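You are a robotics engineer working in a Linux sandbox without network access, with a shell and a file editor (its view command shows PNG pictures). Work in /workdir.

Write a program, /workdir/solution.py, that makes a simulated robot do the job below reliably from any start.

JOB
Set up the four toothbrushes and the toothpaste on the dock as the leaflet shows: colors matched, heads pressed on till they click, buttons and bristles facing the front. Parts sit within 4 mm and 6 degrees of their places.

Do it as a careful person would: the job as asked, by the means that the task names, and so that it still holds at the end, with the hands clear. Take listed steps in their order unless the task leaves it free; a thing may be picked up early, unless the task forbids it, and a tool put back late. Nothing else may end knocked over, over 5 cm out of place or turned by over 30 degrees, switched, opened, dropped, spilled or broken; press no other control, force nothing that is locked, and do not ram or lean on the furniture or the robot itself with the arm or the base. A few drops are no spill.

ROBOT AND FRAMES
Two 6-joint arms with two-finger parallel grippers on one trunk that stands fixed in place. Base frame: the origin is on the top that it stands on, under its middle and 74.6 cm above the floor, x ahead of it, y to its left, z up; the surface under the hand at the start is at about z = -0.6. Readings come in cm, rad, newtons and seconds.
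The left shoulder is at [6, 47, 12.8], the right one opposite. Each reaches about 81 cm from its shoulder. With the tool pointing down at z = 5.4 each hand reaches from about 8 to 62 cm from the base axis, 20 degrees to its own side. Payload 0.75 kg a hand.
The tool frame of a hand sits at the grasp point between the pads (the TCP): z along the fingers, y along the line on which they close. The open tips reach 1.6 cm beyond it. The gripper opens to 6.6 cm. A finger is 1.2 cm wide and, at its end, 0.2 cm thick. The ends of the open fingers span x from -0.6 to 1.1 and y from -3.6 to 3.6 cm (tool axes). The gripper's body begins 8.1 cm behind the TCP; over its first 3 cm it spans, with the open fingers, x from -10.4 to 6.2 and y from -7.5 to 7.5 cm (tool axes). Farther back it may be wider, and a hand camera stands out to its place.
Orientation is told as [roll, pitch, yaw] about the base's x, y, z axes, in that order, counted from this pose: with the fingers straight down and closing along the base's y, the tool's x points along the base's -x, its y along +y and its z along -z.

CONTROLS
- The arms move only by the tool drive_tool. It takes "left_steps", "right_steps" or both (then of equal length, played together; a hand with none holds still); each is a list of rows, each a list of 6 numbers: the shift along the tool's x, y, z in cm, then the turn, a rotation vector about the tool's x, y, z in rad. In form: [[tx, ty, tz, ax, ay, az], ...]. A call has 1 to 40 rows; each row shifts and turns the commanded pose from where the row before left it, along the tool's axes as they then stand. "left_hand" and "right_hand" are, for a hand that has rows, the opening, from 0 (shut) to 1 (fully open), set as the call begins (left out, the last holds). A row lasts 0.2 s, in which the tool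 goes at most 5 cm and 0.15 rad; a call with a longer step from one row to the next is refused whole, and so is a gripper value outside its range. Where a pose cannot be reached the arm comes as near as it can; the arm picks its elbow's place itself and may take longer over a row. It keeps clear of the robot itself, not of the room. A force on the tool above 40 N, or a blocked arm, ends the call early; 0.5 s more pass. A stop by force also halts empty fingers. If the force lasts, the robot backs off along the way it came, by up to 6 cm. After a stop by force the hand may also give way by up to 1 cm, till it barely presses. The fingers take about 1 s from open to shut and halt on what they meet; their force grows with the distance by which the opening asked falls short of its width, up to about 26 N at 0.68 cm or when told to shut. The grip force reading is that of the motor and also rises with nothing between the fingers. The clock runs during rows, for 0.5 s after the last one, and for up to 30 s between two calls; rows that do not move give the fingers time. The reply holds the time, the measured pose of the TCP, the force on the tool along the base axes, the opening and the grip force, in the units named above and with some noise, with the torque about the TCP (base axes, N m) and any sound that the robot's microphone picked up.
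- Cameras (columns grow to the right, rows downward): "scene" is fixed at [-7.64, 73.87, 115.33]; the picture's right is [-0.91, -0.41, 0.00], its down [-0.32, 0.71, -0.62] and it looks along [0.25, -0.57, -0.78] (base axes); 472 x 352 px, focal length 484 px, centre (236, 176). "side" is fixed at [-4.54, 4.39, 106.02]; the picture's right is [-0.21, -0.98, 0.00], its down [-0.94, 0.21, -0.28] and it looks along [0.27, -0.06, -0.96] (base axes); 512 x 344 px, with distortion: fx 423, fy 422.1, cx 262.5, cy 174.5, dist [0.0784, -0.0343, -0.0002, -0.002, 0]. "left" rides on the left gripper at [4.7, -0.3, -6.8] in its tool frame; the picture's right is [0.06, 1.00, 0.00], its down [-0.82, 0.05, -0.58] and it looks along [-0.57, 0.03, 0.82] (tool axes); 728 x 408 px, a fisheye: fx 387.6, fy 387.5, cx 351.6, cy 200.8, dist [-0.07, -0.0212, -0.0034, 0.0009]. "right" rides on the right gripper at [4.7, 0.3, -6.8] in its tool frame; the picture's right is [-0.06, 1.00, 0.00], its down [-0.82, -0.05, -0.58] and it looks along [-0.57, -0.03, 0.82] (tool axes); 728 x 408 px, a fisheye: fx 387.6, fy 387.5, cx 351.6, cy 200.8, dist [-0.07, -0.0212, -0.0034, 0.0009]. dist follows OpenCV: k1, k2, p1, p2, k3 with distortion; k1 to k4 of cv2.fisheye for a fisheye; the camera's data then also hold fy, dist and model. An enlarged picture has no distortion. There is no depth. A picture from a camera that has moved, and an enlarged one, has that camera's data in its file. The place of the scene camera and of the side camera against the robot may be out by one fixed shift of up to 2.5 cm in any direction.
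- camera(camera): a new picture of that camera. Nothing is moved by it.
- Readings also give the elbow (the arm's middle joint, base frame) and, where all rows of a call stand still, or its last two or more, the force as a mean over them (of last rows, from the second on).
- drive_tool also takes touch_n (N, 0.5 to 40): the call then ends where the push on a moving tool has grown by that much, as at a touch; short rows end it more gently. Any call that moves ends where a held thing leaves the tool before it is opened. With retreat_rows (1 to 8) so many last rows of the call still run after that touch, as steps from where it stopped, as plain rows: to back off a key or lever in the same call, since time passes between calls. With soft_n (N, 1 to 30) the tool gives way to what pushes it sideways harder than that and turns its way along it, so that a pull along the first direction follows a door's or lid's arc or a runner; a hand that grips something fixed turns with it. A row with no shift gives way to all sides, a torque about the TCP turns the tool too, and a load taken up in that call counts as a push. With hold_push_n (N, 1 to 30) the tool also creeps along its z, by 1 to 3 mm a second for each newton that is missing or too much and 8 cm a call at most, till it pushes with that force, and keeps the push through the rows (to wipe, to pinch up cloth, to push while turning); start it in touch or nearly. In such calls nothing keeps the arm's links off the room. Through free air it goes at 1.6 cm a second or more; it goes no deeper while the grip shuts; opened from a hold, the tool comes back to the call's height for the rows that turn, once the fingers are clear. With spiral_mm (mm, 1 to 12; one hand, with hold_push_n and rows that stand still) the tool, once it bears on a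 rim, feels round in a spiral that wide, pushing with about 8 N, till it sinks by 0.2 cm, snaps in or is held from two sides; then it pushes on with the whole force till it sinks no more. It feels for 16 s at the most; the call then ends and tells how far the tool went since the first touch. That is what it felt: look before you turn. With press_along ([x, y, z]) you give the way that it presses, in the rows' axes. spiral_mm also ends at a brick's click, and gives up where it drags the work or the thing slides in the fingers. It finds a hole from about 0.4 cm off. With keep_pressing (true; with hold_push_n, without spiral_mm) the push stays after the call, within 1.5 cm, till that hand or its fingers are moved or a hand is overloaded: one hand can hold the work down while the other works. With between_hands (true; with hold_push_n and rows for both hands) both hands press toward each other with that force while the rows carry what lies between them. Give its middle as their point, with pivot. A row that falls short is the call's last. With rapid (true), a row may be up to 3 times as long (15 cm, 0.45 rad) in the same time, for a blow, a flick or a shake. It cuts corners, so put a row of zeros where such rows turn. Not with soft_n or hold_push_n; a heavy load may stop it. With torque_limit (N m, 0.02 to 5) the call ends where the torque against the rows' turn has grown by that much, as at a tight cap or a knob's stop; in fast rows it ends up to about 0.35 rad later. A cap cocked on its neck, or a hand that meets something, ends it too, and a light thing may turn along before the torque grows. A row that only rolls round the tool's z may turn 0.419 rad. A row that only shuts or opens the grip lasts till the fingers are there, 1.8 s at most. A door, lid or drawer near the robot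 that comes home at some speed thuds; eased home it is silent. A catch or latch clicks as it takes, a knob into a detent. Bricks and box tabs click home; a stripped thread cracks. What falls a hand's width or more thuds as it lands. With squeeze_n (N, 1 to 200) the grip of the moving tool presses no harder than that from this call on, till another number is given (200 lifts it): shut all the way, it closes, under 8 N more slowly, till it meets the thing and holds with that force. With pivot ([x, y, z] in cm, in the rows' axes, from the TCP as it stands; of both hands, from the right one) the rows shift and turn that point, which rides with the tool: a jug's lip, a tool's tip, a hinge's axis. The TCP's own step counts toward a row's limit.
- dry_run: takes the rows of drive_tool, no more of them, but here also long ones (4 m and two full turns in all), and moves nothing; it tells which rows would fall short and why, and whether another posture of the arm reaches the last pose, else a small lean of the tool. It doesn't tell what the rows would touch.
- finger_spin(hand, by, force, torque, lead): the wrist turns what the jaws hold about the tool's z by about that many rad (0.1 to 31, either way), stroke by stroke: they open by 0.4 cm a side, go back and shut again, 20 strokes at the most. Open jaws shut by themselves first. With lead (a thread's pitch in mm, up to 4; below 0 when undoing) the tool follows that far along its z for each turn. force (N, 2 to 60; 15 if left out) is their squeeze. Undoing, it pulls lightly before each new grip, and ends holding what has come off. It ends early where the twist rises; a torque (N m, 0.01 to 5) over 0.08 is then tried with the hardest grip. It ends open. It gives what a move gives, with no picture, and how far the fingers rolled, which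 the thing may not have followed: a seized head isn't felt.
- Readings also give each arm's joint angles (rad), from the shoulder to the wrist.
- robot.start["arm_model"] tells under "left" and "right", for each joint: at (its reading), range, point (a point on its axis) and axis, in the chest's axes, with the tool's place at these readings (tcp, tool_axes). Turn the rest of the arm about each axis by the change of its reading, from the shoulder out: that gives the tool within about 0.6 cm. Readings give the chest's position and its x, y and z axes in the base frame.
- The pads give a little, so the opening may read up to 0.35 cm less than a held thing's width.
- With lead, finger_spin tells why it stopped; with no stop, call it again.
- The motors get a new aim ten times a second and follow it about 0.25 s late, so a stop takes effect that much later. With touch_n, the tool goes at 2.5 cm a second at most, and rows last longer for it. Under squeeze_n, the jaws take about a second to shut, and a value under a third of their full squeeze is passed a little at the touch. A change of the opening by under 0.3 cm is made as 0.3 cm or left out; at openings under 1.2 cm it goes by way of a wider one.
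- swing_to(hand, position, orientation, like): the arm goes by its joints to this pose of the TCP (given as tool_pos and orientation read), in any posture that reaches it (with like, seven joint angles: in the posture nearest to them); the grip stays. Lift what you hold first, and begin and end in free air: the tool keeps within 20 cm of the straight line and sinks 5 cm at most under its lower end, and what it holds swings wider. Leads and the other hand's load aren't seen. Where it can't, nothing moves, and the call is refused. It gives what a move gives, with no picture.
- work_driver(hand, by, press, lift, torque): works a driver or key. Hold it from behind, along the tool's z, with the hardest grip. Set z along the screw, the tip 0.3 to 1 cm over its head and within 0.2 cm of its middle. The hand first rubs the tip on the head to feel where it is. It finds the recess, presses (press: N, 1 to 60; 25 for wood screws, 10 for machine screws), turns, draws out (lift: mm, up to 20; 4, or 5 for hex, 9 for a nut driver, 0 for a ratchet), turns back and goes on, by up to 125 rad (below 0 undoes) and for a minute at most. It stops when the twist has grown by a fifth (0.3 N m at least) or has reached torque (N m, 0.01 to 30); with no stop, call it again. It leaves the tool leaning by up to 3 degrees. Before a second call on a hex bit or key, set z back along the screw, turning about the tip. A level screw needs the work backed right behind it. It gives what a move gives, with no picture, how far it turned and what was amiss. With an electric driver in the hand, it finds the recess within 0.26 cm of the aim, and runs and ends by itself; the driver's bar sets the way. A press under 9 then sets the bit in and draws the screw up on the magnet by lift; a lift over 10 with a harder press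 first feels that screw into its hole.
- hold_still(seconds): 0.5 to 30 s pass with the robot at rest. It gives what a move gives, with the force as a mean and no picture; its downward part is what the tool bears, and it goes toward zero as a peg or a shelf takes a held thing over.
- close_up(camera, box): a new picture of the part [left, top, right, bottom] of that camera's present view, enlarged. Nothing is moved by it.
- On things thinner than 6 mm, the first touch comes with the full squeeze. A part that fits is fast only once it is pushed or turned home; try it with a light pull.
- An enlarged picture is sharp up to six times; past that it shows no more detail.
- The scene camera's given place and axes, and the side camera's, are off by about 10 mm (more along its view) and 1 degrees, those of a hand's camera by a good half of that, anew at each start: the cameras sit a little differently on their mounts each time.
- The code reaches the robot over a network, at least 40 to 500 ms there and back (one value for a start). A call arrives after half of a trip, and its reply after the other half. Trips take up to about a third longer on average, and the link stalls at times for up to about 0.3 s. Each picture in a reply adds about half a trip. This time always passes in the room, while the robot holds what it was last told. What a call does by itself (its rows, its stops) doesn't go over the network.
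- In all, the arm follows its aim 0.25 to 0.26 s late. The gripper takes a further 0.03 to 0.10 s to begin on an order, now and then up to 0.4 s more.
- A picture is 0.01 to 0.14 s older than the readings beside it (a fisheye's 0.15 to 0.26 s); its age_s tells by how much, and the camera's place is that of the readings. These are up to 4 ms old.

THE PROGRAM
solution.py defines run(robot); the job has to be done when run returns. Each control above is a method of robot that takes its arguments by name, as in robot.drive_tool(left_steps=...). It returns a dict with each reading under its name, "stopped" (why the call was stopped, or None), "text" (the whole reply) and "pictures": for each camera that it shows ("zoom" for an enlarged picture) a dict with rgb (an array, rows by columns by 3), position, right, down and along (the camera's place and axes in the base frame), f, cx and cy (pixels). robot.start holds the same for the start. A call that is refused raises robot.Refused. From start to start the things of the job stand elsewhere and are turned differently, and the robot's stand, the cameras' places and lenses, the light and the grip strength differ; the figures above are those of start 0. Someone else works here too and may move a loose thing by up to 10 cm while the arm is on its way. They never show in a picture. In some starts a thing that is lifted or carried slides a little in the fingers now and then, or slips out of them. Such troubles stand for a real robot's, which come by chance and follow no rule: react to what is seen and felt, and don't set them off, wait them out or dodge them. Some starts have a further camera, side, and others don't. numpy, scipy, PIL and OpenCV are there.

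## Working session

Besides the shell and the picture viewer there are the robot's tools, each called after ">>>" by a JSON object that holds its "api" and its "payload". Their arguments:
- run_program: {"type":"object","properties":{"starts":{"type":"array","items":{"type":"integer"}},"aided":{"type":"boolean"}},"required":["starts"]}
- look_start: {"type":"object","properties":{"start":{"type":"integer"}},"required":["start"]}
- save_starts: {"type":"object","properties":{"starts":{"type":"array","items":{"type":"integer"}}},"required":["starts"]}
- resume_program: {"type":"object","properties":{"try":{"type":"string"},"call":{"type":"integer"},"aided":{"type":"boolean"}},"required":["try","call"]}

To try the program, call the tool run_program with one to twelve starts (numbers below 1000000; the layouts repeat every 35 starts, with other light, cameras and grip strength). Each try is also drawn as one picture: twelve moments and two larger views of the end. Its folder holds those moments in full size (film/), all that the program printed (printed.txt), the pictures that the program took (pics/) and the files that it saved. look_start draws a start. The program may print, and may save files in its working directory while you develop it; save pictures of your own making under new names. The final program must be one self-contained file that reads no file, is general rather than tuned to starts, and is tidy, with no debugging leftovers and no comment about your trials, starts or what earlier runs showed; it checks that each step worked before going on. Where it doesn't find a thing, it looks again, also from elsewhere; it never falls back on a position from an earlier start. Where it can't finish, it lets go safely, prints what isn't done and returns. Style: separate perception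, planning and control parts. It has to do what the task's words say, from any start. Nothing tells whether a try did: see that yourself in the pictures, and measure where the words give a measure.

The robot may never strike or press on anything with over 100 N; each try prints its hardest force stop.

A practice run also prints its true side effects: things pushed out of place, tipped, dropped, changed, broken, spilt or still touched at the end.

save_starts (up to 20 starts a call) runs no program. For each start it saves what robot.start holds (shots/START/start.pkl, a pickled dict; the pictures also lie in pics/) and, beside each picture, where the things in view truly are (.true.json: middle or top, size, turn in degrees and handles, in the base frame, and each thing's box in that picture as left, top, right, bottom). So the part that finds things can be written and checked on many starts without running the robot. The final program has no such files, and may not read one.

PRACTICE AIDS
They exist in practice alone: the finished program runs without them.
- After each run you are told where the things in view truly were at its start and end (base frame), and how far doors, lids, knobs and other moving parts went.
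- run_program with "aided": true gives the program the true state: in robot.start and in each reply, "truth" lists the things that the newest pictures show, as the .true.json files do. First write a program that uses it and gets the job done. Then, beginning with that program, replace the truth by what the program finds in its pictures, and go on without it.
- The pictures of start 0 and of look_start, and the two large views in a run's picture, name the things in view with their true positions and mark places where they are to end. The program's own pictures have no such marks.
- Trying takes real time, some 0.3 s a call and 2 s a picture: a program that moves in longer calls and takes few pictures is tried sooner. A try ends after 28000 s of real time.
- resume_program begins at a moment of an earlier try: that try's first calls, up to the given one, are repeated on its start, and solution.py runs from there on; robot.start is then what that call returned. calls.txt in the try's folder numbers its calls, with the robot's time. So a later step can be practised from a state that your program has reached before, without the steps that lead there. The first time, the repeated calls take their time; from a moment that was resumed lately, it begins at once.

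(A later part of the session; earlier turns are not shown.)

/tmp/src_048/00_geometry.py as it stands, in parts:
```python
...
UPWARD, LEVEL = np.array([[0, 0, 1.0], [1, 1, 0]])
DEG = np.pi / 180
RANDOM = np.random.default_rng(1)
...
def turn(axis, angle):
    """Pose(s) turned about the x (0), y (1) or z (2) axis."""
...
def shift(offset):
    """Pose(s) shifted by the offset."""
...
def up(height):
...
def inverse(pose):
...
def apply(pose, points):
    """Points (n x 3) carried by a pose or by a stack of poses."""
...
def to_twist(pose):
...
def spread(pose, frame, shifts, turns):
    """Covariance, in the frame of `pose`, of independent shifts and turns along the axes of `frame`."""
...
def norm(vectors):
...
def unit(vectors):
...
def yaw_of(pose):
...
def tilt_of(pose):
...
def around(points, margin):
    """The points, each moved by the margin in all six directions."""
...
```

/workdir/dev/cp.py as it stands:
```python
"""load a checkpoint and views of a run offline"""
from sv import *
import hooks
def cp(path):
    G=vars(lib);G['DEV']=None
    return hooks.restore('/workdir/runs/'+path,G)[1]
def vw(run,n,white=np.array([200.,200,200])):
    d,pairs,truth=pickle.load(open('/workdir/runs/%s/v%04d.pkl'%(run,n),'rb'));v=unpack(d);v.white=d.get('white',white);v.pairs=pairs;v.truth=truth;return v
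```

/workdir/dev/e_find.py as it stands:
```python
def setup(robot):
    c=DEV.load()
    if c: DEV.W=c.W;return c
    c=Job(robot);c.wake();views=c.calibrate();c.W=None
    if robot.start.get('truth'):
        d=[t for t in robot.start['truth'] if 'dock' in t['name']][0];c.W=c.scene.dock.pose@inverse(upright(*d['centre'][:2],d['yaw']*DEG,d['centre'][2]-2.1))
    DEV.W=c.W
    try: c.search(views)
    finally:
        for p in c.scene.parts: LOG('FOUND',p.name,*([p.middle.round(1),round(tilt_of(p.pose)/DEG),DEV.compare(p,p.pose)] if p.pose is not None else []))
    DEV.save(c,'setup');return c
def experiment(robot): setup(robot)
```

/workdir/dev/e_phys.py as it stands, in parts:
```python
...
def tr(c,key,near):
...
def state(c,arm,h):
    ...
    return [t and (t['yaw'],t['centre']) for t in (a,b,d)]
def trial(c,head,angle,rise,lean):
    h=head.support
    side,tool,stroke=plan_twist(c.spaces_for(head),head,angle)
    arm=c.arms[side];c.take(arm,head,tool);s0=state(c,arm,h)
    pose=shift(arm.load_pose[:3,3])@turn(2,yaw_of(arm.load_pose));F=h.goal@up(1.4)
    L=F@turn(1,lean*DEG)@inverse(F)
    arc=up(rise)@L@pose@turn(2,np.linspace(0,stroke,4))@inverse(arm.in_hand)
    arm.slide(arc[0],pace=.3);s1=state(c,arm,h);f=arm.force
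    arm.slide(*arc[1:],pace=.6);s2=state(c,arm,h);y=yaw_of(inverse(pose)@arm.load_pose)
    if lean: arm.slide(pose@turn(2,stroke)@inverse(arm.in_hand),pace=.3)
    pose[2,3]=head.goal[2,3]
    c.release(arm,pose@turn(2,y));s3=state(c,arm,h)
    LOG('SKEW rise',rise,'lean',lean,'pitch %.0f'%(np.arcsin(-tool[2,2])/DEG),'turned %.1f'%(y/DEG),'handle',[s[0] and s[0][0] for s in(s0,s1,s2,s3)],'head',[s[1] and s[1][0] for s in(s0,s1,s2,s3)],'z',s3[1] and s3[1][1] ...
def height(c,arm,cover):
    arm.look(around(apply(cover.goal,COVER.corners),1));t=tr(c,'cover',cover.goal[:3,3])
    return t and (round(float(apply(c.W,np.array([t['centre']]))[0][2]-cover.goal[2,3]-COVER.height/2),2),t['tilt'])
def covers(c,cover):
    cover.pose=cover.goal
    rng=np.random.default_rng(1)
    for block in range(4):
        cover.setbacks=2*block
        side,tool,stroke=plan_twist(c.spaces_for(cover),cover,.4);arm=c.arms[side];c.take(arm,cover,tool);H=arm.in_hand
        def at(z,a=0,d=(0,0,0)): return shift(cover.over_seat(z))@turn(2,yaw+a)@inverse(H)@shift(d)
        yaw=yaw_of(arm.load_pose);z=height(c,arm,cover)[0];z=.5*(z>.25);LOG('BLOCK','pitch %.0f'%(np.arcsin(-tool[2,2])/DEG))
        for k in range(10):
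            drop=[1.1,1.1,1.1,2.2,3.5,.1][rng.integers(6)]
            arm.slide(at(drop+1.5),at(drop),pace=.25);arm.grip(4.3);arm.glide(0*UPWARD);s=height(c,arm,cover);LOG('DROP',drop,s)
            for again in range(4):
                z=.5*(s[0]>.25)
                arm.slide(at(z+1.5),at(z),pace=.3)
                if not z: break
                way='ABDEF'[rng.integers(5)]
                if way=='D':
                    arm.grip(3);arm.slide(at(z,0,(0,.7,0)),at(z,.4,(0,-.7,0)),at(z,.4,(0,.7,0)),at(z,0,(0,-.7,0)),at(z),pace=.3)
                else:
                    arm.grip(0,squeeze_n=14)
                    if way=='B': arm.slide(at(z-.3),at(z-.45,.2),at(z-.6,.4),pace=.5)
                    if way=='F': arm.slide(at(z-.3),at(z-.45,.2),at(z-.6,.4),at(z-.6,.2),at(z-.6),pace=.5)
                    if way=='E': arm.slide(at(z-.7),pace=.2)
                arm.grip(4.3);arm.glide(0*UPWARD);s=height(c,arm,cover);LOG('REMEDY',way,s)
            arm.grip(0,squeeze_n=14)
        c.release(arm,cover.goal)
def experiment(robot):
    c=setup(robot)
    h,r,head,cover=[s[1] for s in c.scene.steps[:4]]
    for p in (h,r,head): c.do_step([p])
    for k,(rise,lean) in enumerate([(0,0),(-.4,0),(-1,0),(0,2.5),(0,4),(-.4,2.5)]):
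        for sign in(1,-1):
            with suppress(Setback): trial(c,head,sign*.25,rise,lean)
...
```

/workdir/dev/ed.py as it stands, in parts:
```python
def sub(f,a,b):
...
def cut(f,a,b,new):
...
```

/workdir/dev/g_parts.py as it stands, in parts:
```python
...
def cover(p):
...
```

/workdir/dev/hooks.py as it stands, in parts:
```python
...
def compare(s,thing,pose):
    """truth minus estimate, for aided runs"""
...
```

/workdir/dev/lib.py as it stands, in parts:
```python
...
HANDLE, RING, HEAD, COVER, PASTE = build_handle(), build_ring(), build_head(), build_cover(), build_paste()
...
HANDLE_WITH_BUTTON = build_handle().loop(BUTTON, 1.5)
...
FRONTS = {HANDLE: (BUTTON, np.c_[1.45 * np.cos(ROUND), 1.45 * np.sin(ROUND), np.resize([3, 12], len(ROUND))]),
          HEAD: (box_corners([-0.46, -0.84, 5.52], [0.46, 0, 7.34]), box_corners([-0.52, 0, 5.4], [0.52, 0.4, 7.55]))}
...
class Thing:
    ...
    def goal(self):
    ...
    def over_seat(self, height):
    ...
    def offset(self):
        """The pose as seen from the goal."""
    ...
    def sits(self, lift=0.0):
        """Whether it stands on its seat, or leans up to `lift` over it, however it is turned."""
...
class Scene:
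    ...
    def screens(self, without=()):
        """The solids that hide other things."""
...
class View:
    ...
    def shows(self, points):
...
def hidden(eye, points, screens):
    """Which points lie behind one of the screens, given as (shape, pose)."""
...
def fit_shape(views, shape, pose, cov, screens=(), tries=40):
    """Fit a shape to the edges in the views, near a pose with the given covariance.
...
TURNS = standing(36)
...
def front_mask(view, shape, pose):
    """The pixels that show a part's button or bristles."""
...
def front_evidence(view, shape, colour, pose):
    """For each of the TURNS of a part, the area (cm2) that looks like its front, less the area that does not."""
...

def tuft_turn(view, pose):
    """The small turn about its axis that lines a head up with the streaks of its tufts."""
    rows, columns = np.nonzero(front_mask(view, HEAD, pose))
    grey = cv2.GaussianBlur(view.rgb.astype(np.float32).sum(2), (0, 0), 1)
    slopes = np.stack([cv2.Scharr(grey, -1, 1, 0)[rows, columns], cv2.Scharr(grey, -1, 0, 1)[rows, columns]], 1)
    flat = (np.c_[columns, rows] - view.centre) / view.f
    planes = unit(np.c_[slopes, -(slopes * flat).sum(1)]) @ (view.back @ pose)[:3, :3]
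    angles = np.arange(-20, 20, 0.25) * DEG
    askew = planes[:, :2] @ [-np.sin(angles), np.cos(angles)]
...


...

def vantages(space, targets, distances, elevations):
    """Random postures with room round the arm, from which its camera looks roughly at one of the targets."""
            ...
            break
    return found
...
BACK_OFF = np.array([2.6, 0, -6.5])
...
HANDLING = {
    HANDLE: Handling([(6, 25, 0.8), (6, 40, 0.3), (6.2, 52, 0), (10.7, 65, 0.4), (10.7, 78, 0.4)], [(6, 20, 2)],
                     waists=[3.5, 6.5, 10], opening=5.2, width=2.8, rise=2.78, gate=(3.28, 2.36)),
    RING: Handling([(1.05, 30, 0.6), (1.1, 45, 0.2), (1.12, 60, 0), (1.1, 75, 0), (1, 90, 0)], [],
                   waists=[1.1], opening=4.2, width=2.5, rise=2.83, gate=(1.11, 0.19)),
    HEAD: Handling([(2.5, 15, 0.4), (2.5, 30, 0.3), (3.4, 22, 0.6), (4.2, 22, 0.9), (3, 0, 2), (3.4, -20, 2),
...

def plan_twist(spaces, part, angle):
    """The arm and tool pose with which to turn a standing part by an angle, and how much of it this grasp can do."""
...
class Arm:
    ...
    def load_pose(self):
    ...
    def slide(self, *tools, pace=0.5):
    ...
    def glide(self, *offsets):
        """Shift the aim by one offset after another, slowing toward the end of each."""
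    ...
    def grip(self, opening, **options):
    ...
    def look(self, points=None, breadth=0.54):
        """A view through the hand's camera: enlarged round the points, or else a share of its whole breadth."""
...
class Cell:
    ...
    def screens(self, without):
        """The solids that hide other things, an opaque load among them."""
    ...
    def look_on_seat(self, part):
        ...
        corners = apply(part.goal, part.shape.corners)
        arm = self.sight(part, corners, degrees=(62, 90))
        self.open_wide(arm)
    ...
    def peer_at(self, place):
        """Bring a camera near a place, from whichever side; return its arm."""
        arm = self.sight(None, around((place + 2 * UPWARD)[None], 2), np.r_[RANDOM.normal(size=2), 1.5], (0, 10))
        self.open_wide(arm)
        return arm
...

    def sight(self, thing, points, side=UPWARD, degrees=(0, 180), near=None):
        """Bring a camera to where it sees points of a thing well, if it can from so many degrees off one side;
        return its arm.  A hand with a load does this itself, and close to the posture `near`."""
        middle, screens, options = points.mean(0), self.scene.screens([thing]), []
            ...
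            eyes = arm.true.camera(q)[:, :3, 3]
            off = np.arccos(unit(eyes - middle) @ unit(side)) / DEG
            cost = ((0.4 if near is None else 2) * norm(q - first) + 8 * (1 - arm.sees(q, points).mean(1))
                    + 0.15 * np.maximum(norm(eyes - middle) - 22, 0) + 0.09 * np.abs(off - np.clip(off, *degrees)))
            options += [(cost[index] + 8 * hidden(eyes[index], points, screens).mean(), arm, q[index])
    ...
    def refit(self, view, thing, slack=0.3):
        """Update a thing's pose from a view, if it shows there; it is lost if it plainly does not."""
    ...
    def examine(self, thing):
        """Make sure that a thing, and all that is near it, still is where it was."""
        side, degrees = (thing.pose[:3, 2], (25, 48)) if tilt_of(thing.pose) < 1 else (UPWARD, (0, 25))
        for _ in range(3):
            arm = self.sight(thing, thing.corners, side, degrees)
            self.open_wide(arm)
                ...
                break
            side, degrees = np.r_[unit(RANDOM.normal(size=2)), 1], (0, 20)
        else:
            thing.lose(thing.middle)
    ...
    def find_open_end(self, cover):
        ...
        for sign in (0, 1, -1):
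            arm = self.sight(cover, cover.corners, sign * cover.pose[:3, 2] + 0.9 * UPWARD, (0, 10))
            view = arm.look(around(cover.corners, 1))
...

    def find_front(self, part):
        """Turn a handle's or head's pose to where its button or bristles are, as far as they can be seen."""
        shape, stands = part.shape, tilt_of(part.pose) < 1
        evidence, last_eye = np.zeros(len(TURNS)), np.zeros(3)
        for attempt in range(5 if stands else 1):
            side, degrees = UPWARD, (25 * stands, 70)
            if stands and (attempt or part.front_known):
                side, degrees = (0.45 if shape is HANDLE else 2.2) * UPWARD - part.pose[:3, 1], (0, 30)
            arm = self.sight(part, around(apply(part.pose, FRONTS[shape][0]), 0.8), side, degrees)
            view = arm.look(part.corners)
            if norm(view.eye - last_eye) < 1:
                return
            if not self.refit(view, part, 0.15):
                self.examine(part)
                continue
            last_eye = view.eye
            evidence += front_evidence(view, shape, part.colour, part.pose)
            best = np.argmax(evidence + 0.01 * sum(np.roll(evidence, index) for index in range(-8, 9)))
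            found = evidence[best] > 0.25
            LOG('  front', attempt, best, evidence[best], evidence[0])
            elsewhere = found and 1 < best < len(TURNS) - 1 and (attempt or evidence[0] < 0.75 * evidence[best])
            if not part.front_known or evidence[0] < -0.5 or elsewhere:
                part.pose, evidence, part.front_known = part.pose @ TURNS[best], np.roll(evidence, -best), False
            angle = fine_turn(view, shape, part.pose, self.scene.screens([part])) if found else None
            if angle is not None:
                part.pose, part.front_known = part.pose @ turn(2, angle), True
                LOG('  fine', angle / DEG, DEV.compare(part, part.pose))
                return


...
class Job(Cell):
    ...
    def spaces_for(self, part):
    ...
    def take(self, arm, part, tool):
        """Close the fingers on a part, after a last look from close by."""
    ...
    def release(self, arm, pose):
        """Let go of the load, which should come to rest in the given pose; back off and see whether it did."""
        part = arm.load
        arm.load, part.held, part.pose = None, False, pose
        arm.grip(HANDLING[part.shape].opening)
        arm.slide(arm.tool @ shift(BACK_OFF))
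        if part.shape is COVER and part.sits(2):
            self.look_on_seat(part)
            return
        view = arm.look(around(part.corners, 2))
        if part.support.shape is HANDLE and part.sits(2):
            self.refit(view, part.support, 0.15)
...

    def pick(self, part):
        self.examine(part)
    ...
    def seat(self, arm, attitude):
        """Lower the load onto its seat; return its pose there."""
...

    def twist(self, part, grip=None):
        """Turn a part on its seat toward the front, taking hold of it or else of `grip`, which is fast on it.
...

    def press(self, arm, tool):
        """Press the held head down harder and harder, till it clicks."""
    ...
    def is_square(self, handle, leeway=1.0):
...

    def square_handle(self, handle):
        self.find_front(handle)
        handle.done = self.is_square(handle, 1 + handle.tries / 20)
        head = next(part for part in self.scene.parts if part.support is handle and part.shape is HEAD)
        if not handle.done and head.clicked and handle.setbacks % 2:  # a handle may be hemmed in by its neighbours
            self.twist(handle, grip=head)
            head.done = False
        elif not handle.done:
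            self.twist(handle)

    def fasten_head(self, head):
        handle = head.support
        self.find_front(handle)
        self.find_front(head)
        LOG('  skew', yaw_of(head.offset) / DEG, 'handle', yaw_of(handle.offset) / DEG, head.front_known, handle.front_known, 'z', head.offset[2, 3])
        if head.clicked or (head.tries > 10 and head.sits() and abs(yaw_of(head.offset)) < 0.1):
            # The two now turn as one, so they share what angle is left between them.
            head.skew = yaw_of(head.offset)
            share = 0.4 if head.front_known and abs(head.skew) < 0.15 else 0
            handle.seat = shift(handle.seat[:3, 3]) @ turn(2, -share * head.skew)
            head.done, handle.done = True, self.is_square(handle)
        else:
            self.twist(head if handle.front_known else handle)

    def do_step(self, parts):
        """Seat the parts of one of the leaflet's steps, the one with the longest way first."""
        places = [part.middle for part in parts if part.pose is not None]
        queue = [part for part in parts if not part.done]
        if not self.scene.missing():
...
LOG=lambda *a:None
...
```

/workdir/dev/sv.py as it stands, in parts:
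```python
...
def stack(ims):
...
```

```bash
cd /workdir; PYTHONPATH=dev python3 - <<'EOF'
from ed import sub,cut
cut('38','def tuft_turn',None,'''def off_front(shape, pose, ways):
    """By what angle directions miss those from which a part's turn can be measured; below 0 if they are among them."""
    x, y, z = np.clip(ways @ pose[:3, :3], -1, 1).T
    if shape is HEAD:
        return np.maximum(27 * DEG - np.arcsin(z), np.abs(np.arccos(-y) - 87 * DEG) - 48 * DEG)
    return np.maximum(np.arcsin(z) - 55 * DEG, np.abs(np.arctan2(x, -y)) - 45 * DEG)


def tuft_turn(view, pose):
    """The turn about its axis that lines a head up with the streaks of its tufts; None if they do not stand out."""
    grey = cv2.GaussianBlur(view.rgb.astype(np.float32).sum(2), (0, 0), 1)
    gradient = np.stack([cv2.Scharr(grey, -1, 1, 0), cv2.Scharr(grey, -1, 0, 1)], -1)
    angles, angle = np.arange(-60, 60, 0.25) * DEG, 0
    for _ in range(3):
        rows, columns = np.array(np.nonzero(front_mask(view, HEAD, pose @ turn(2, angle))))[:, ::3]
        slopes, flat = gradient[rows, columns], (np.c_[columns, rows] - view.centre) / view.f
        planes = unit(np.c_[slopes, -(slopes * flat).sum(1)]) @ (view.back @ pose)[:3, :3]
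        askew, weights = planes[:, :2] @ [-np.sin(angles), np.cos(angles)], np.sqrt(norm(slopes))
        votes = weights @ np.exp(-0.5 * (askew / 0.05) ** 2)
        last, angle = angle, angles[np.argmax(votes)]
        if abs(angle - last) < 4 * DEG and votes.max() > 0.14 * weights.sum():
            return angle
    return None


def button_turn(view, pose, screens):
    """The small turn about its axis that lines a handle up with its button."""
    fit = fit_shape([view], HANDLE_WITH_BUTTON, pose, spread(pose, pose, 0.03, [0.003, 0.003, 0.1]), screens)
    return yaw_of(inverse(pose) @ fit.pose)


def fine_turn(view, shape, pose, screens):
    """The turn that brings a part's pose exactly onto its front; None if the view does not serve for that."""
    angle = tuft_turn(view, pose) if shape is HEAD else button_turn(view, pose, screens)
    pose = pose @ turn(2, angle or 0)
    patch = apply(pose, FRONTS[shape][0])
    in_sight = view.shows(patch).all() and not hidden(view.eye, patch, screens).any()
    LOG('  from', *(lambda x, y, z: (np.arctan2(x, -y) / DEG, np.arcsin(z) / DEG))(*unit(view.eye - patch.mean(0)) @ pose[:3, :3]), angle, in_sight)
    return angle if in_sight and off_front(shape, pose, unit(view.eye - patch.mean(0))) < 0 else None
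''')
sub('50','def vantages(','''def cone(side, low, high):
    """A function that tells by what angle directions miss those from `low` to `high` degrees off one side."""
    def amiss(ways):
        off = np.arccos(np.clip(ways @ unit(side), -1, 1))
        return np.abs(off - np.clip(off, low * DEG, high * DEG))

    return amiss


def front_zone(part, tried):
    """A function like `cone` for the directions that show well how a part is turned, but for those `tried`."""
    def amiss(ways):
        off = off_front(part.shape, part.pose, ways)
        return np.maximum(off + 15 * DEG, 0) + 0.35 * ((off > -2 * DEG) + sum(ways @ way > 0.99 for way in tried))

    return amiss


def vantages(''')
sub('80',"self.sight(part, corners, degrees=(62, 90))","self.sight(part, corners, cone(UPWARD, 62, 90))")
sub('80',"""        arm = self.sight(None, around((place + 2 * UPWARD)[None], 2), np.r_[RANDOM.normal(size=2), 1.5], (0, 10))
""","""        side = np.r_[RANDOM.normal(size=2), 1.5]
        arm = self.sight(None, around((place + 2 * UPWARD)[None], 2), cone(side, 0, 10))
""")
sub('80','''    def sight(self, thing, points, side=UPWARD, degrees=(0, 180), near=None):
        """Bring a camera to where it sees points of a thing well, if it can from so many degrees off one side;
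''','''    def sight(self, thing, points, amiss=cone(UPWARD, 0, 180), near=None):
        """Bring a camera to where it sees points of a thing well, from a direction that is little `amiss`;
''')
sub('80',"""            off = np.arccos(unit(eyes - middle) @ unit(side)) / DEG
""","")
sub('80',"+ 0.09 * np.abs(off - np.clip(off, *degrees)))","+ 5.2 * amiss(unit(eyes - middle)))")
sub('80',"        side, degrees = (thing.pose[:3, 2], (25, 48)) if tilt_of(thing.pose) < 1 else (UPWARD, (0, 25))\n","        amiss = cone(thing.pose[:3, 2], 25, 48) if tilt_of(thing.pose) < 1 else cone(UPWARD, 0, 25)\n")
sub('80',"self.sight(thing, thing.corners, side, degrees)","self.sight(thing, thing.corners, amiss)")
sub('80',"            side, degrees = np.r_[unit(RANDOM.normal(size=2)), 1], (0, 20)\n","            amiss = cone(np.r_[unit(RANDOM.normal(size=2)), 1], 0, 20)\n")
sub('80',"sign * cover.pose[:3, 2] + 0.9 * UPWARD, (0, 10))","cone(sign * cover.pose[:3, 2] + 0.9 * UPWARD, 0, 10))")
cut('80','    def find_front',None,'''    def find_front(self, part):
        """Turn a handle's or head's pose toward its button or bristles; return whether they could be measured."""
        shape, stands = part.shape, tilt_of(part.pose) < 1
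        evidence, tried = np.zeros(len(TURNS)), []
        for attempt in range(5 if stands else 1):
            front = around(apply(part.pose, FRONTS[shape][0]), 0.8)
            aimed = stands and (attempt or part.front_known)
            arm = self.sight(part, front, front_zone(part, tried) if aimed else cone(UPWARD, 25 * stands, 70))
            view = arm.look(part.corners)
            tried.append(unit(view.eye - front.mean(0)))
            if not self.refit(view, part, 0.15):
                self.examine(part)
                continue
            evidence += front_evidence(view, shape, part.colour, part.pose)
            best = np.argmax(evidence + 0.01 * sum(np.roll(evidence, index) for index in range(-8, 9)))
            found, near = evidence[best] > 0.25, not 1 < best < len(TURNS) - 1
            LOG('  front', attempt, best, evidence[best], evidence[0])
            elsewhere = found and not near and (attempt or evidence[0] < 0.75 * evidence[best])
            if not part.front_known or evidence[0] < -0.5 or elsewhere:
                part.pose, evidence, part.front_known = part.pose @ TURNS[best], np.roll(evidence, -best), False
            angle = fine_turn(view, shape, part.pose, self.scene.screens([part])) if found else None
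            if angle is not None:
                part.pose, part.front_known = part.pose @ turn(2, angle), True
                LOG('  fine', angle / DEG, DEV.compare(part, part.pose))
                return True
            if attempt and near and off_front(shape, part.pose, tried[-1]) > 15 * DEG:  # no hand gets before it
                break
        return False
''')
sub('90','''        arm.load, part.held, part.pose = None, False, pose
        arm.grip(HANDLING[part.shape].opening)
        arm.slide(arm.tool @ shift(BACK_OFF))
        if part.shape is COVER and part.sits(2):
''','''        arm.load, part.held, part.pose = None, False, pose
        covering = part.shape is COVER and part.sits(2)
        if covering:
            self.shake_down(arm)
        arm.grip(HANDLING[part.shape].opening)
        arm.slide(arm.tool @ shift(BACK_OFF))
        if covering:
''')
sub('90','''    def pick(self, part):''','''    def shake_down(self, arm):
        """Nudge a cover to and fro between loose fingers, as it may hang on the rim of the head's foot."""
        arm.grip(HANDLING[COVER].width + 0.5)
        arm.slide(*arm.tool @ shift(np.outer([1, -1, 1, -1, 0], [0, 0.7, 0])), pace=0.3)

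    def pick(self, part):''')
cut('90','    def twist(self','    def press(self','''    def twist(self, part, angle, strain=np.eye(4), then_press=False):
        """Turn a part on its seat by an angle, or as far as one grasp can; `strain` shifts or leans it meanwhile."""
        side, tool, stroke = plan_twist(self.spaces_for(part), part, angle)
        arm = self.arms[side]
        LOG('TWIST', part.name, side, angle / DEG, stroke / DEG, 'lean', tilt_of(strain) / DEG, then_press, 'z', part.offset[2, 3], 'pitch', np.arcsin(-tool[2, 2]) / DEG, arm.true.angles(tool))
        self.take(arm, part, tool)
        pose = shift(arm.load_pose[:3, 3]) @ turn(2, yaw_of(arm.load_pose))
        arc = pose @ turn(2, np.linspace(0, stroke, 2 + int(abs(stroke) / 0.15))) @ inverse(arm.in_hand)
        try:
            arm.slide(*strain @ arc, pace=0.6)
            LOG('  turned', to_twist(inverse(pose @ turn(2, stroke)) @ arm.load_pose))
            if then_press:
                self.press(arm, arc[-1])
            elif tilt_of(strain) > DEG:
                arm.slide(arc[-1], pace=0.3)
        finally:
            pose[2, 3] = part.goal[2, 3] if part.clicked else arm.load_pose[2, 3]
            self.release(arm, pose @ turn(2, yaw_of(inverse(pose) @ arm.load_pose)))

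''')
cut('90','    def square_handle','    def do_step','''    def square_handle(self, handle):
        self.find_front(handle)
        handle.done = self.is_square(handle, 1 + handle.tries / 20)
        head = next(part for part in self.scene.parts if part.support is handle and part.shape is HEAD)
        if not handle.done and head.clicked and handle.setbacks % 2:  # a handle may be hemmed in by its neighbours
            self.twist(head, turn_wanted(handle))
            head.done = False
        elif not handle.done:
            self.twist(handle, turn_wanted(handle))

    def fasten_head(self, head):
        """Turn a head on its shaft till it is square with its handle, press it on, and measure it once more."""
        handle = head.support
        measured = all([self.find_front(handle), self.find_front(head)]) or head.tries > 20
        head.skew = yaw_of(head.offset)
        LOG('  skew', head.skew / DEG, 'handle', yaw_of(handle.offset) / DEG, measured, head.front_known, handle.front_known, 'z', head.offset[2, 3])
        if not handle.front_known or not (measured or self.is_square(handle, 5)):
            self.twist(handle, turn_wanted(handle))
        elif not measured or abs(head.skew) > self.SQUARE * (1.6 + head.tries / 20):
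            self.twist(head, turn_wanted(head), strain_for(head))
        elif head.clicked or (head.tries > 10 and head.sits()):
            # The two now turn as one, so they share what angle is left between them.
            handle.seat = shift(handle.seat[:3, 3]) @ turn(2, -0.4 * head.skew)
            head.done, handle.done = True, self.is_square(handle)
        else:
            self.twist(head, -head.skew, then_press=True)

''')
sub('55','def plan_twist(','''def turn_wanted(part):
    """The turn that brings a seated part's front ahead or, if that has not been found, into sight."""
    return -yaw_of(part.offset) if part.front_known or abs(yaw_of(part.offset)) > 0.5 else 1.0


def strain_for(head):
    """How to shift a head while turning it, so that its handle stays behind.

    A loose head is eased up its shaft.  A tight one is leaned along the dock till the handle binds in its socket."""
    if head.offset[2, 3] > 1.2:
        return up(0.12)
    socket = head.support.goal @ up(1.4)
    return up(-0.3) @ socket @ turn(1, 4 * DEG) @ inverse(socket)


def plan_twist(''')
EOF
grep -n "clicked" src/*.py | cut -c1-150; grep -n "^def shift" -A8 src/00_geometry.py;  grep -n "^def tilt_of" -A4 src/00_geometry.py
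```

```text
src/15_models.py:145:        self.held = self.front_known = self.clicked = self.done = False
src/70_control.py:68:            self.load.clicked = True
src/90_job.py:123:        part.clicked = False
src/90_job.py:237:            pose[2, 3] = part.goal[2, 3] if part.clicked else arm.load_pose[2, 3]
src/90_job.py:245:            if arm.load.clicked or arm.tool[2, 3] < tool[2, 3] - 2:
src/90_job.py:276:        if not handle.done and head.clicked and handle.setbacks % 2:  # a handle may be hemmed in by its neighbours
src/90_job.py:292:        elif head.clicked or (head.tries > 10 and head.sits()):
src/90_job.py:360:                      'clicked' if part.clicked else 'no click heard')
48:def shift(offset):
49-    """Pose(s) shifted by the offset."""
50-    offset = np.asarray(offset, float)
51-    pose = np.tile(np.eye(4), offset.shape[:-1] + (1, 1))
52-    pose[..., :3, 3] = offset
53-    return pose
54-
55-
56-def up(height):
108:def tilt_of(pose):
109-    return np.arccos(np.clip(pose[2, 2], -1, 1))
110-
111-
112-def upright(x, y, yaw, z=0.0):
```

```bash
cd /workdir; python3 - <<'EOF'
s=open('dev/e_phys.py').read()
s=s[:s.index('def trial')]+s[s.index('def height'):s.index('def covers')]+'''
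def covers(c,cover):
    cover.pose=cover.goal
    rng=np.random.default_rng(1)
    for block in range(4):
      with suppress(Setback):
        cover.setbacks=2*block;cover.pose=cover.goal
        side,tool,stroke=plan_twist(c.spaces_for(cover),cover,.2);arm=c.arms[side];c.take(arm,cover,tool);H=arm.in_hand
        def at(z,a=0,d=(0,0,0)): return shift(cover.over_seat(z))@turn(2,yaw+a)@inverse(H)@shift(d)
        yaw=yaw_of(arm.load_pose);LOG('BLOCK','pitch %.0f'%(np.arcsin(-tool[2,2])/DEG))
        try:
          for k in range(11):
            arm.slide(at(2.6),at(1.1),pace=.25);arm.grip(3.0);arm.glide(0*UPWARD);s=height(c,arm,cover);way='YYYDZ'[rng.integers(5)];a=tr(c,'brush head',cover.goal[:3,3])
            if way=='Y': c.shake_down(arm)
            if way=='D': z=1.1;arm.slide(at(z,0,(0,.7,0)),at(z,.2,(0,-.7,0)),at(z,.2,(0,.7,0)),at(z,0,(0,-.7,0)),at(z),pace=.3)
            if way=='Z': arm.slide(*arm.tool @ shift(np.outer([1, -1, 1, -1, 0], [0, 0.7, 0])), pace=0.15)
            t=height(c,arm,cover);b=tr(c,'brush head',cover.goal[:3,3]);LOG('WIG',way,s,t,a and b and b['yaw']-a['yaw'])
            z=.6*(t[0]>.25);arm.grip(4.3);arm.slide(at(z+1.5),at(z),pace=.3);arm.grip(0,squeeze_n=14)
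        finally: c.release(arm,cover.goal)
def experiment(robot):
    c=setup(robot)
    for s in c.scene.steps[:3]: c.do_step(s[:2])
    h,r,head,cover=[s[1] for s in c.scene.steps[:4]]
    for k,a in enumerate((.2,-.13,.1)):
        h,head=c.scene.steps[0][k%2],c.scene.steps[2][k%2]
        with suppress(Setback): c.twist(head,a,strain_for(head))
        head.done=False;head.tries=h.tries=3;LOG('INDUCED',a)
        while not(head.done and h.done): c.do_step([h]);c.do_step([head])
        LOG('FIXED',[t and t[0] for t in state(c,c.sight(h,h.corners),h)])
    c.do_step([cover])
    covers(c,cover)
'''
open('dev/e_phys2.py','w').write(s)
EOF
python3 dev/build.py e_phys2; python3 dev/mock.py '046_start32' | tail -7
```

```text
blue: button +0 deg, bristles +0 deg, clicked
pink: button +0 deg, bristles +0 deg, clicked
green: button +0 deg, bristles -0 deg, clicked
orange: button +0 deg, bristles +0 deg, clicked
All parts are in their places.
046_start32 sim 906 cpu 22 {'PICK': 19, 'TWIST': 5, 'SETBACK': 0} {'handle': 0.6, 'ring': 4.0, 'head': 3.7, 'cover': 3.8, 'toothpaste': 0.3} []
```

>>> {"api": "run_program", "payload": {"starts": [123,124,128,129], "aided": true}}

```text
start 123: the program ran to its end; ended at 1787 s after 1058 calls; force stops 0; side effects: none; picture: runs/051_start123/film.png
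truly, at the start (base frame, cm): charging dock middle [29.8, 17.9, 1.6], turned 2.0 degrees; toothbrush handle middle [15.0, 29.2, 7.0], turned -96.0 degrees; marker ring middle [32.8, -27.6, 1.3], turned -102.0 degrees; head cover middle [40.5, 3.2, 3.7], turned 129.0 degrees; toothbrush handle middle [20.6, 28.6, 7.0], turned -81.0 degrees; marker ring middle [35.0, -16.8, 1.3], turned -102.0 degrees; head cover middle [34.9, 0.1, 3.7], turned -175.0 degrees; toothbrush handle middle [45.9, 45.7, 7.0], turned -123.0 degrees; marker ring middle [31.7, -33.0, 1.3], turned -102.0 degrees; head cover middle [22.7, 1.1, 3.7], turned 145.0 degrees; toothbrush handle middle [45.3, 30.2, 7.0], turned -85.0 degrees; marker ring middle [33.9, -22.2, 1.3], turned -102.0 degrees; head cover middle [46.6, -11.2, 3.7], turned 130.0 degrees; toothpaste dispenser middle [18.0, 41.6, 6.6], turned 95.0 degrees; brush head middle [27.6, -22.2, 1.1], turned 160.0 degrees; brush head middle [25.9, -35.3, 0.7], turned -122.0 degrees
truly, at the end (base frame, cm): charging dock middle [29.8, 17.9, 1.6], turned 2.0 degrees; toothbrush handle middle [17.2, 17.4, 8.4], turned 1.0 degrees; marker ring middle [17.3, 17.4, 13.5], turned -125.0 degrees; head cover middle [40.5, 3.2, 3.7], turned 129.0 degrees; toothbrush handle middle [23.3, 17.7, 8.4], turned 2.0 degrees; marker ring middle [23.3, 17.6, 13.5], turned 22.0 degrees; head cover middle [23.1, 17.4, 18.7], turned 114.0 degrees; toothbrush handle middle [45.9, 45.7, 7.0], turned -123.0 degrees; marker ring middle [31.7, -33.0, 1.3], turned -102.0 degrees; head cover middle [22.7, 1.1, 3.7], turned 145.0 degrees; toothbrush handle middle [45.3, 30.2, 7.0], turned -85.0 degrees; marker ring middle [33.9, -22.2, 1.3], turned -102.0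 degrees; head cover middle [46.6, -11.2, 3.7], turned 130.0 degrees; toothpaste dispenser middle [18.0, 41.6, 6.6], turned 95.0 degrees; brush head middle [17.2, 17.4, 17.6], turned 5.0 degrees; brush head middle [23.3, 17.7, 17.6], turned 1.0 degrees

start 124: the program ran to its end; ended at 1797 s after 1153 calls; force stops 0; side effects: none; picture: runs/051_start124/film.png
truly, at the start (base frame, cm): charging dock middle [38.7, -3.8, 1.5], turned -90.0 degrees; toothbrush handle middle [28.7, 27.6, 6.9], turned -91.0 degrees; marker ring middle [35.3, -37.3, 1.1], turned -91.0 degrees; head cover middle [28.3, -51.7, 3.6], turned -155.0 degrees; toothbrush handle middle [22.3, 11.9, 6.9], turned -127.0 degrees; marker ring middle [35.5, -26.3, 1.1], turned -91.0 degrees; head cover middle [16.6, -35.2, 3.6], turned -45.0 degrees; toothbrush handle middle [29.9, 33.9, 6.9], turned -52.0 degrees; marker ring middle [35.2, -42.8, 1.1], turned -91.0 degrees; head cover middle [17.2, -10.4, 3.6], turned 162.0 degrees; toothbrush handle middle [31.9, 19.6, 6.9], turned -61.0 degrees; marker ring middle [35.4, -31.8, 1.1], turned -91.0 degrees; head cover middle [43.7, -50.4, 3.6], turned 77.0 degrees; toothpaste dispenser middle [52.1, 27.9, 6.5], turned 137.0 degrees; brush head middle [28.7, -30.3, 0.9], turned 179.0 degrees; brush head middle [29.7, -42.7, 4.0], turned -91.0 degrees
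truly, at the end (base frame, cm): charging dock middle [38.7, -3.9, 1.5], turned -90.0 degrees; toothbrush handle middle [38.6, 8.6, 8.3], turned -91.0 degrees; marker ring middle [38.6, 8.7, 13.3], turned -161.0 degrees; head cover middle [28.3, -51.7, 3.6], turned -155.0 degrees; toothbrush handle middle [38.7, 2.7, 8.3], turned -88.0 degrees; marker ring middle [38.7, 2.7, 13.3], turned -151.0 degrees; head cover middle [16.6, -35.2, 3.6], turned -45.0 degrees; toothbrush handle middle [29.9, 33.9, 6.9], turned -52.0 degrees; marker ring middle [35.1, -42.8, 1.1], turned -91.0 degrees; head cover middle [17.2, -10.4, 3.6], turned 162.0 degrees; toothbrush handle middle [31.9, 19.6, 6.9], turned -61.0 degrees; marker ring middle [35.3, -31.8, 1.1], turned -91.0 degrees; head cover middle [38.7, 2.6, 17.9], turned -20.0 degrees; toothpaste dispenser middle [52.1, 27.9, 6.5], turned 137.0 degrees; brush head middle [38.6, 8.6, 17.5], turned -90.0 degrees; brush head middle [38.7, 2.7, 17.5], turned -89.0 degrees

start 128: the program ran to its end; ended at 2323 s after 1165 calls; force stops 0; side effects: none; picture: runs/051_start128/film.png
truly, at the start (base frame, cm): charging dock middle [37.1, 3.0, 2.1], turned 96.0 degrees; toothbrush handle middle [33.2, 24.1, 7.5], turned -56.0 degrees; marker ring middle [33.6, -34.0, 1.7], turned -105.0 degrees; head cover middle [14.5, -8.9, 4.2], turned -179.0 degrees; toothbrush handle middle [21.7, 22.7, 7.5], turned -118.0 degrees; marker ring middle [36.5, -23.4, 1.7], turned -105.0 degrees; head cover middle [17.7, -14.7, 4.2], turned -37.0 degrees; toothbrush handle middle [25.5, 32.5, 7.5], turned -76.0 degrees; marker ring middle [32.2, -39.3, 1.7], turned -105.0 degrees; head cover middle [48.4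, -14.1, 4.2], turned -104.0 degrees; toothbrush handle middle [35.1, 33.8, 7.5], turned -102.0 degrees; marker ring middle [35.1, -28.7, 1.7], turned -105.0 degrees; head cover middle [52.0, -20.0, 4.2], turned 61.0 degrees; toothpaste dispenser middle [46.3, 17.5, 7.1], turned -3.0 degrees; brush head middle [29.7, -27.3, 4.6], turned -105.0 degrees; brush head middle [29.0, -35.9, 1.5], turned 51.0 degrees
truly, at the end (base frame, cm): charging dock middle [37.1, 3.0, 2.1], turned 96.0 degrees; toothbrush handle middle [38.5, -9.5, 8.9], turned 95.0 degrees; marker ring middle [38.5, -9.4, 13.9], turned -133.0 degrees; head cover middle [37.8, -3.5, 18.5], turned -158.0 degrees; toothbrush handle middle [37.8, -3.5, 8.9], turned 98.0 degrees; marker ring middle [37.8, -3.5, 13.9], turned 125.0 degrees; head cover middle [17.7, -14.7, 4.2], turned -37.0 degrees; toothbrush handle middle [25.5, 32.5, 7.5], turned -76.0 degrees; marker ring middle [32.2, -39.3, 1.7], turned -105.0 degrees; head cover middle [48.4, -14.1, 4.2], turned -104.0 degrees; toothbrush handle middle [35.1, 33.8, 7.5], turned -102.0 degrees; marker ring middle [35.0, -28.7, 1.7], turned -105.0 degrees; head cover middle [52.0, -20.0, 4.2], turned 61.0 degrees; toothpaste dispenser middle [46.3, 17.5, 7.1], turned -3.0 degrees; brush head middle [38.5, -9.5, 18.1], turned 96.0 degrees; brush head middle [37.8, -3.5, 18.1], turned 96.0 degrees

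start 129: the program ran to its end; ended at 2125 s after 1334 calls; force stops 0; side effects: none; picture: runs/051_start129/film.png
truly, at the start (base frame, cm): charging dock middle [37.2, 5.9, 1.6], turned -94.0 degrees; toothbrush handle middle [34.5, 41.7, 7.0], turned -130.0 degrees; marker ring middle [30.5, -26.5, 1.3], turned -97.0 degrees; head cover middle [52.6, -20.5, 3.7], turned 32.0 degrees; toothbrush handle middle [19.2, 24.9, 7.0], turned -118.0 degrees; marker ring middle [31.9, -15.6, 1.3], turned -97.0 degrees; head cover middle [44.9, -29.9, 3.7], turned -87.0 degrees; toothbrush handle middle [30.8, 33.9, 7.0], turned -84.0 degrees; marker ring middle [29.8, -31.9, 1.3], turned -97.0 degrees; head cover middle [11.5, -16.0, 3.7], turned -144.0 degrees; toothbrush handle middle [40.5, 26.2, 7.0], turned -70.0 degrees; marker ring middle [31.2, -21.0, 1.3], turned -97.0 degrees; head cover middle [47.0, -6.5, 3.7], turned -68.0 degrees; toothpaste dispenser middle [47.6, 33.6, 6.6], turned 166.0 degrees; brush head middle [25.8, -20.3, 4.1], turned -97.0 degrees; brush head middle [22.9, -31.0, 0.9], turned 117.0 degrees
truly, at the end (base frame, cm): charging dock middle [37.2, 5.9, 1.6], turned -94.0 degrees; toothbrush handle middle [38.1, 18.5, 8.4], turned -95.0 degrees; marker ring middle [38.1, 18.5, 13.5], turned -75.0 degrees; head cover middle [52.6, -20.5, 3.7], turned 32.0 degrees; toothbrush handle middle [37.7, 12.4, 8.4], turned -96.0 degrees; marker ring middle [37.7, 12.4, 13.5], turned -24.0 degrees; head cover middle [44.9, -29.9, 3.7], turned -87.0 degrees; toothbrush handle middle [30.8, 33.9, 7.0], turned -84.0 degrees; marker ring middle [29.7, -31.9, 1.3], turned -97.0 degrees; head cover middle [37.4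, 12.6, 18.7], turned 111.0 degrees; toothbrush handle middle [40.5, 26.2, 7.0], turned -70.0 degrees; marker ring middle [31.1, -21.0, 1.3], turned -97.0 degrees; head cover middle [47.0, -6.5, 3.7], turned -68.0 degrees; toothpaste dispenser middle [47.6, 33.6, 6.6], turned 166.0 degrees; brush head middle [38.1, 18.5, 17.6], turned -93.0 degrees; brush head middle [37.7, 12.4, 17.7], turned -96.0 degrees
```

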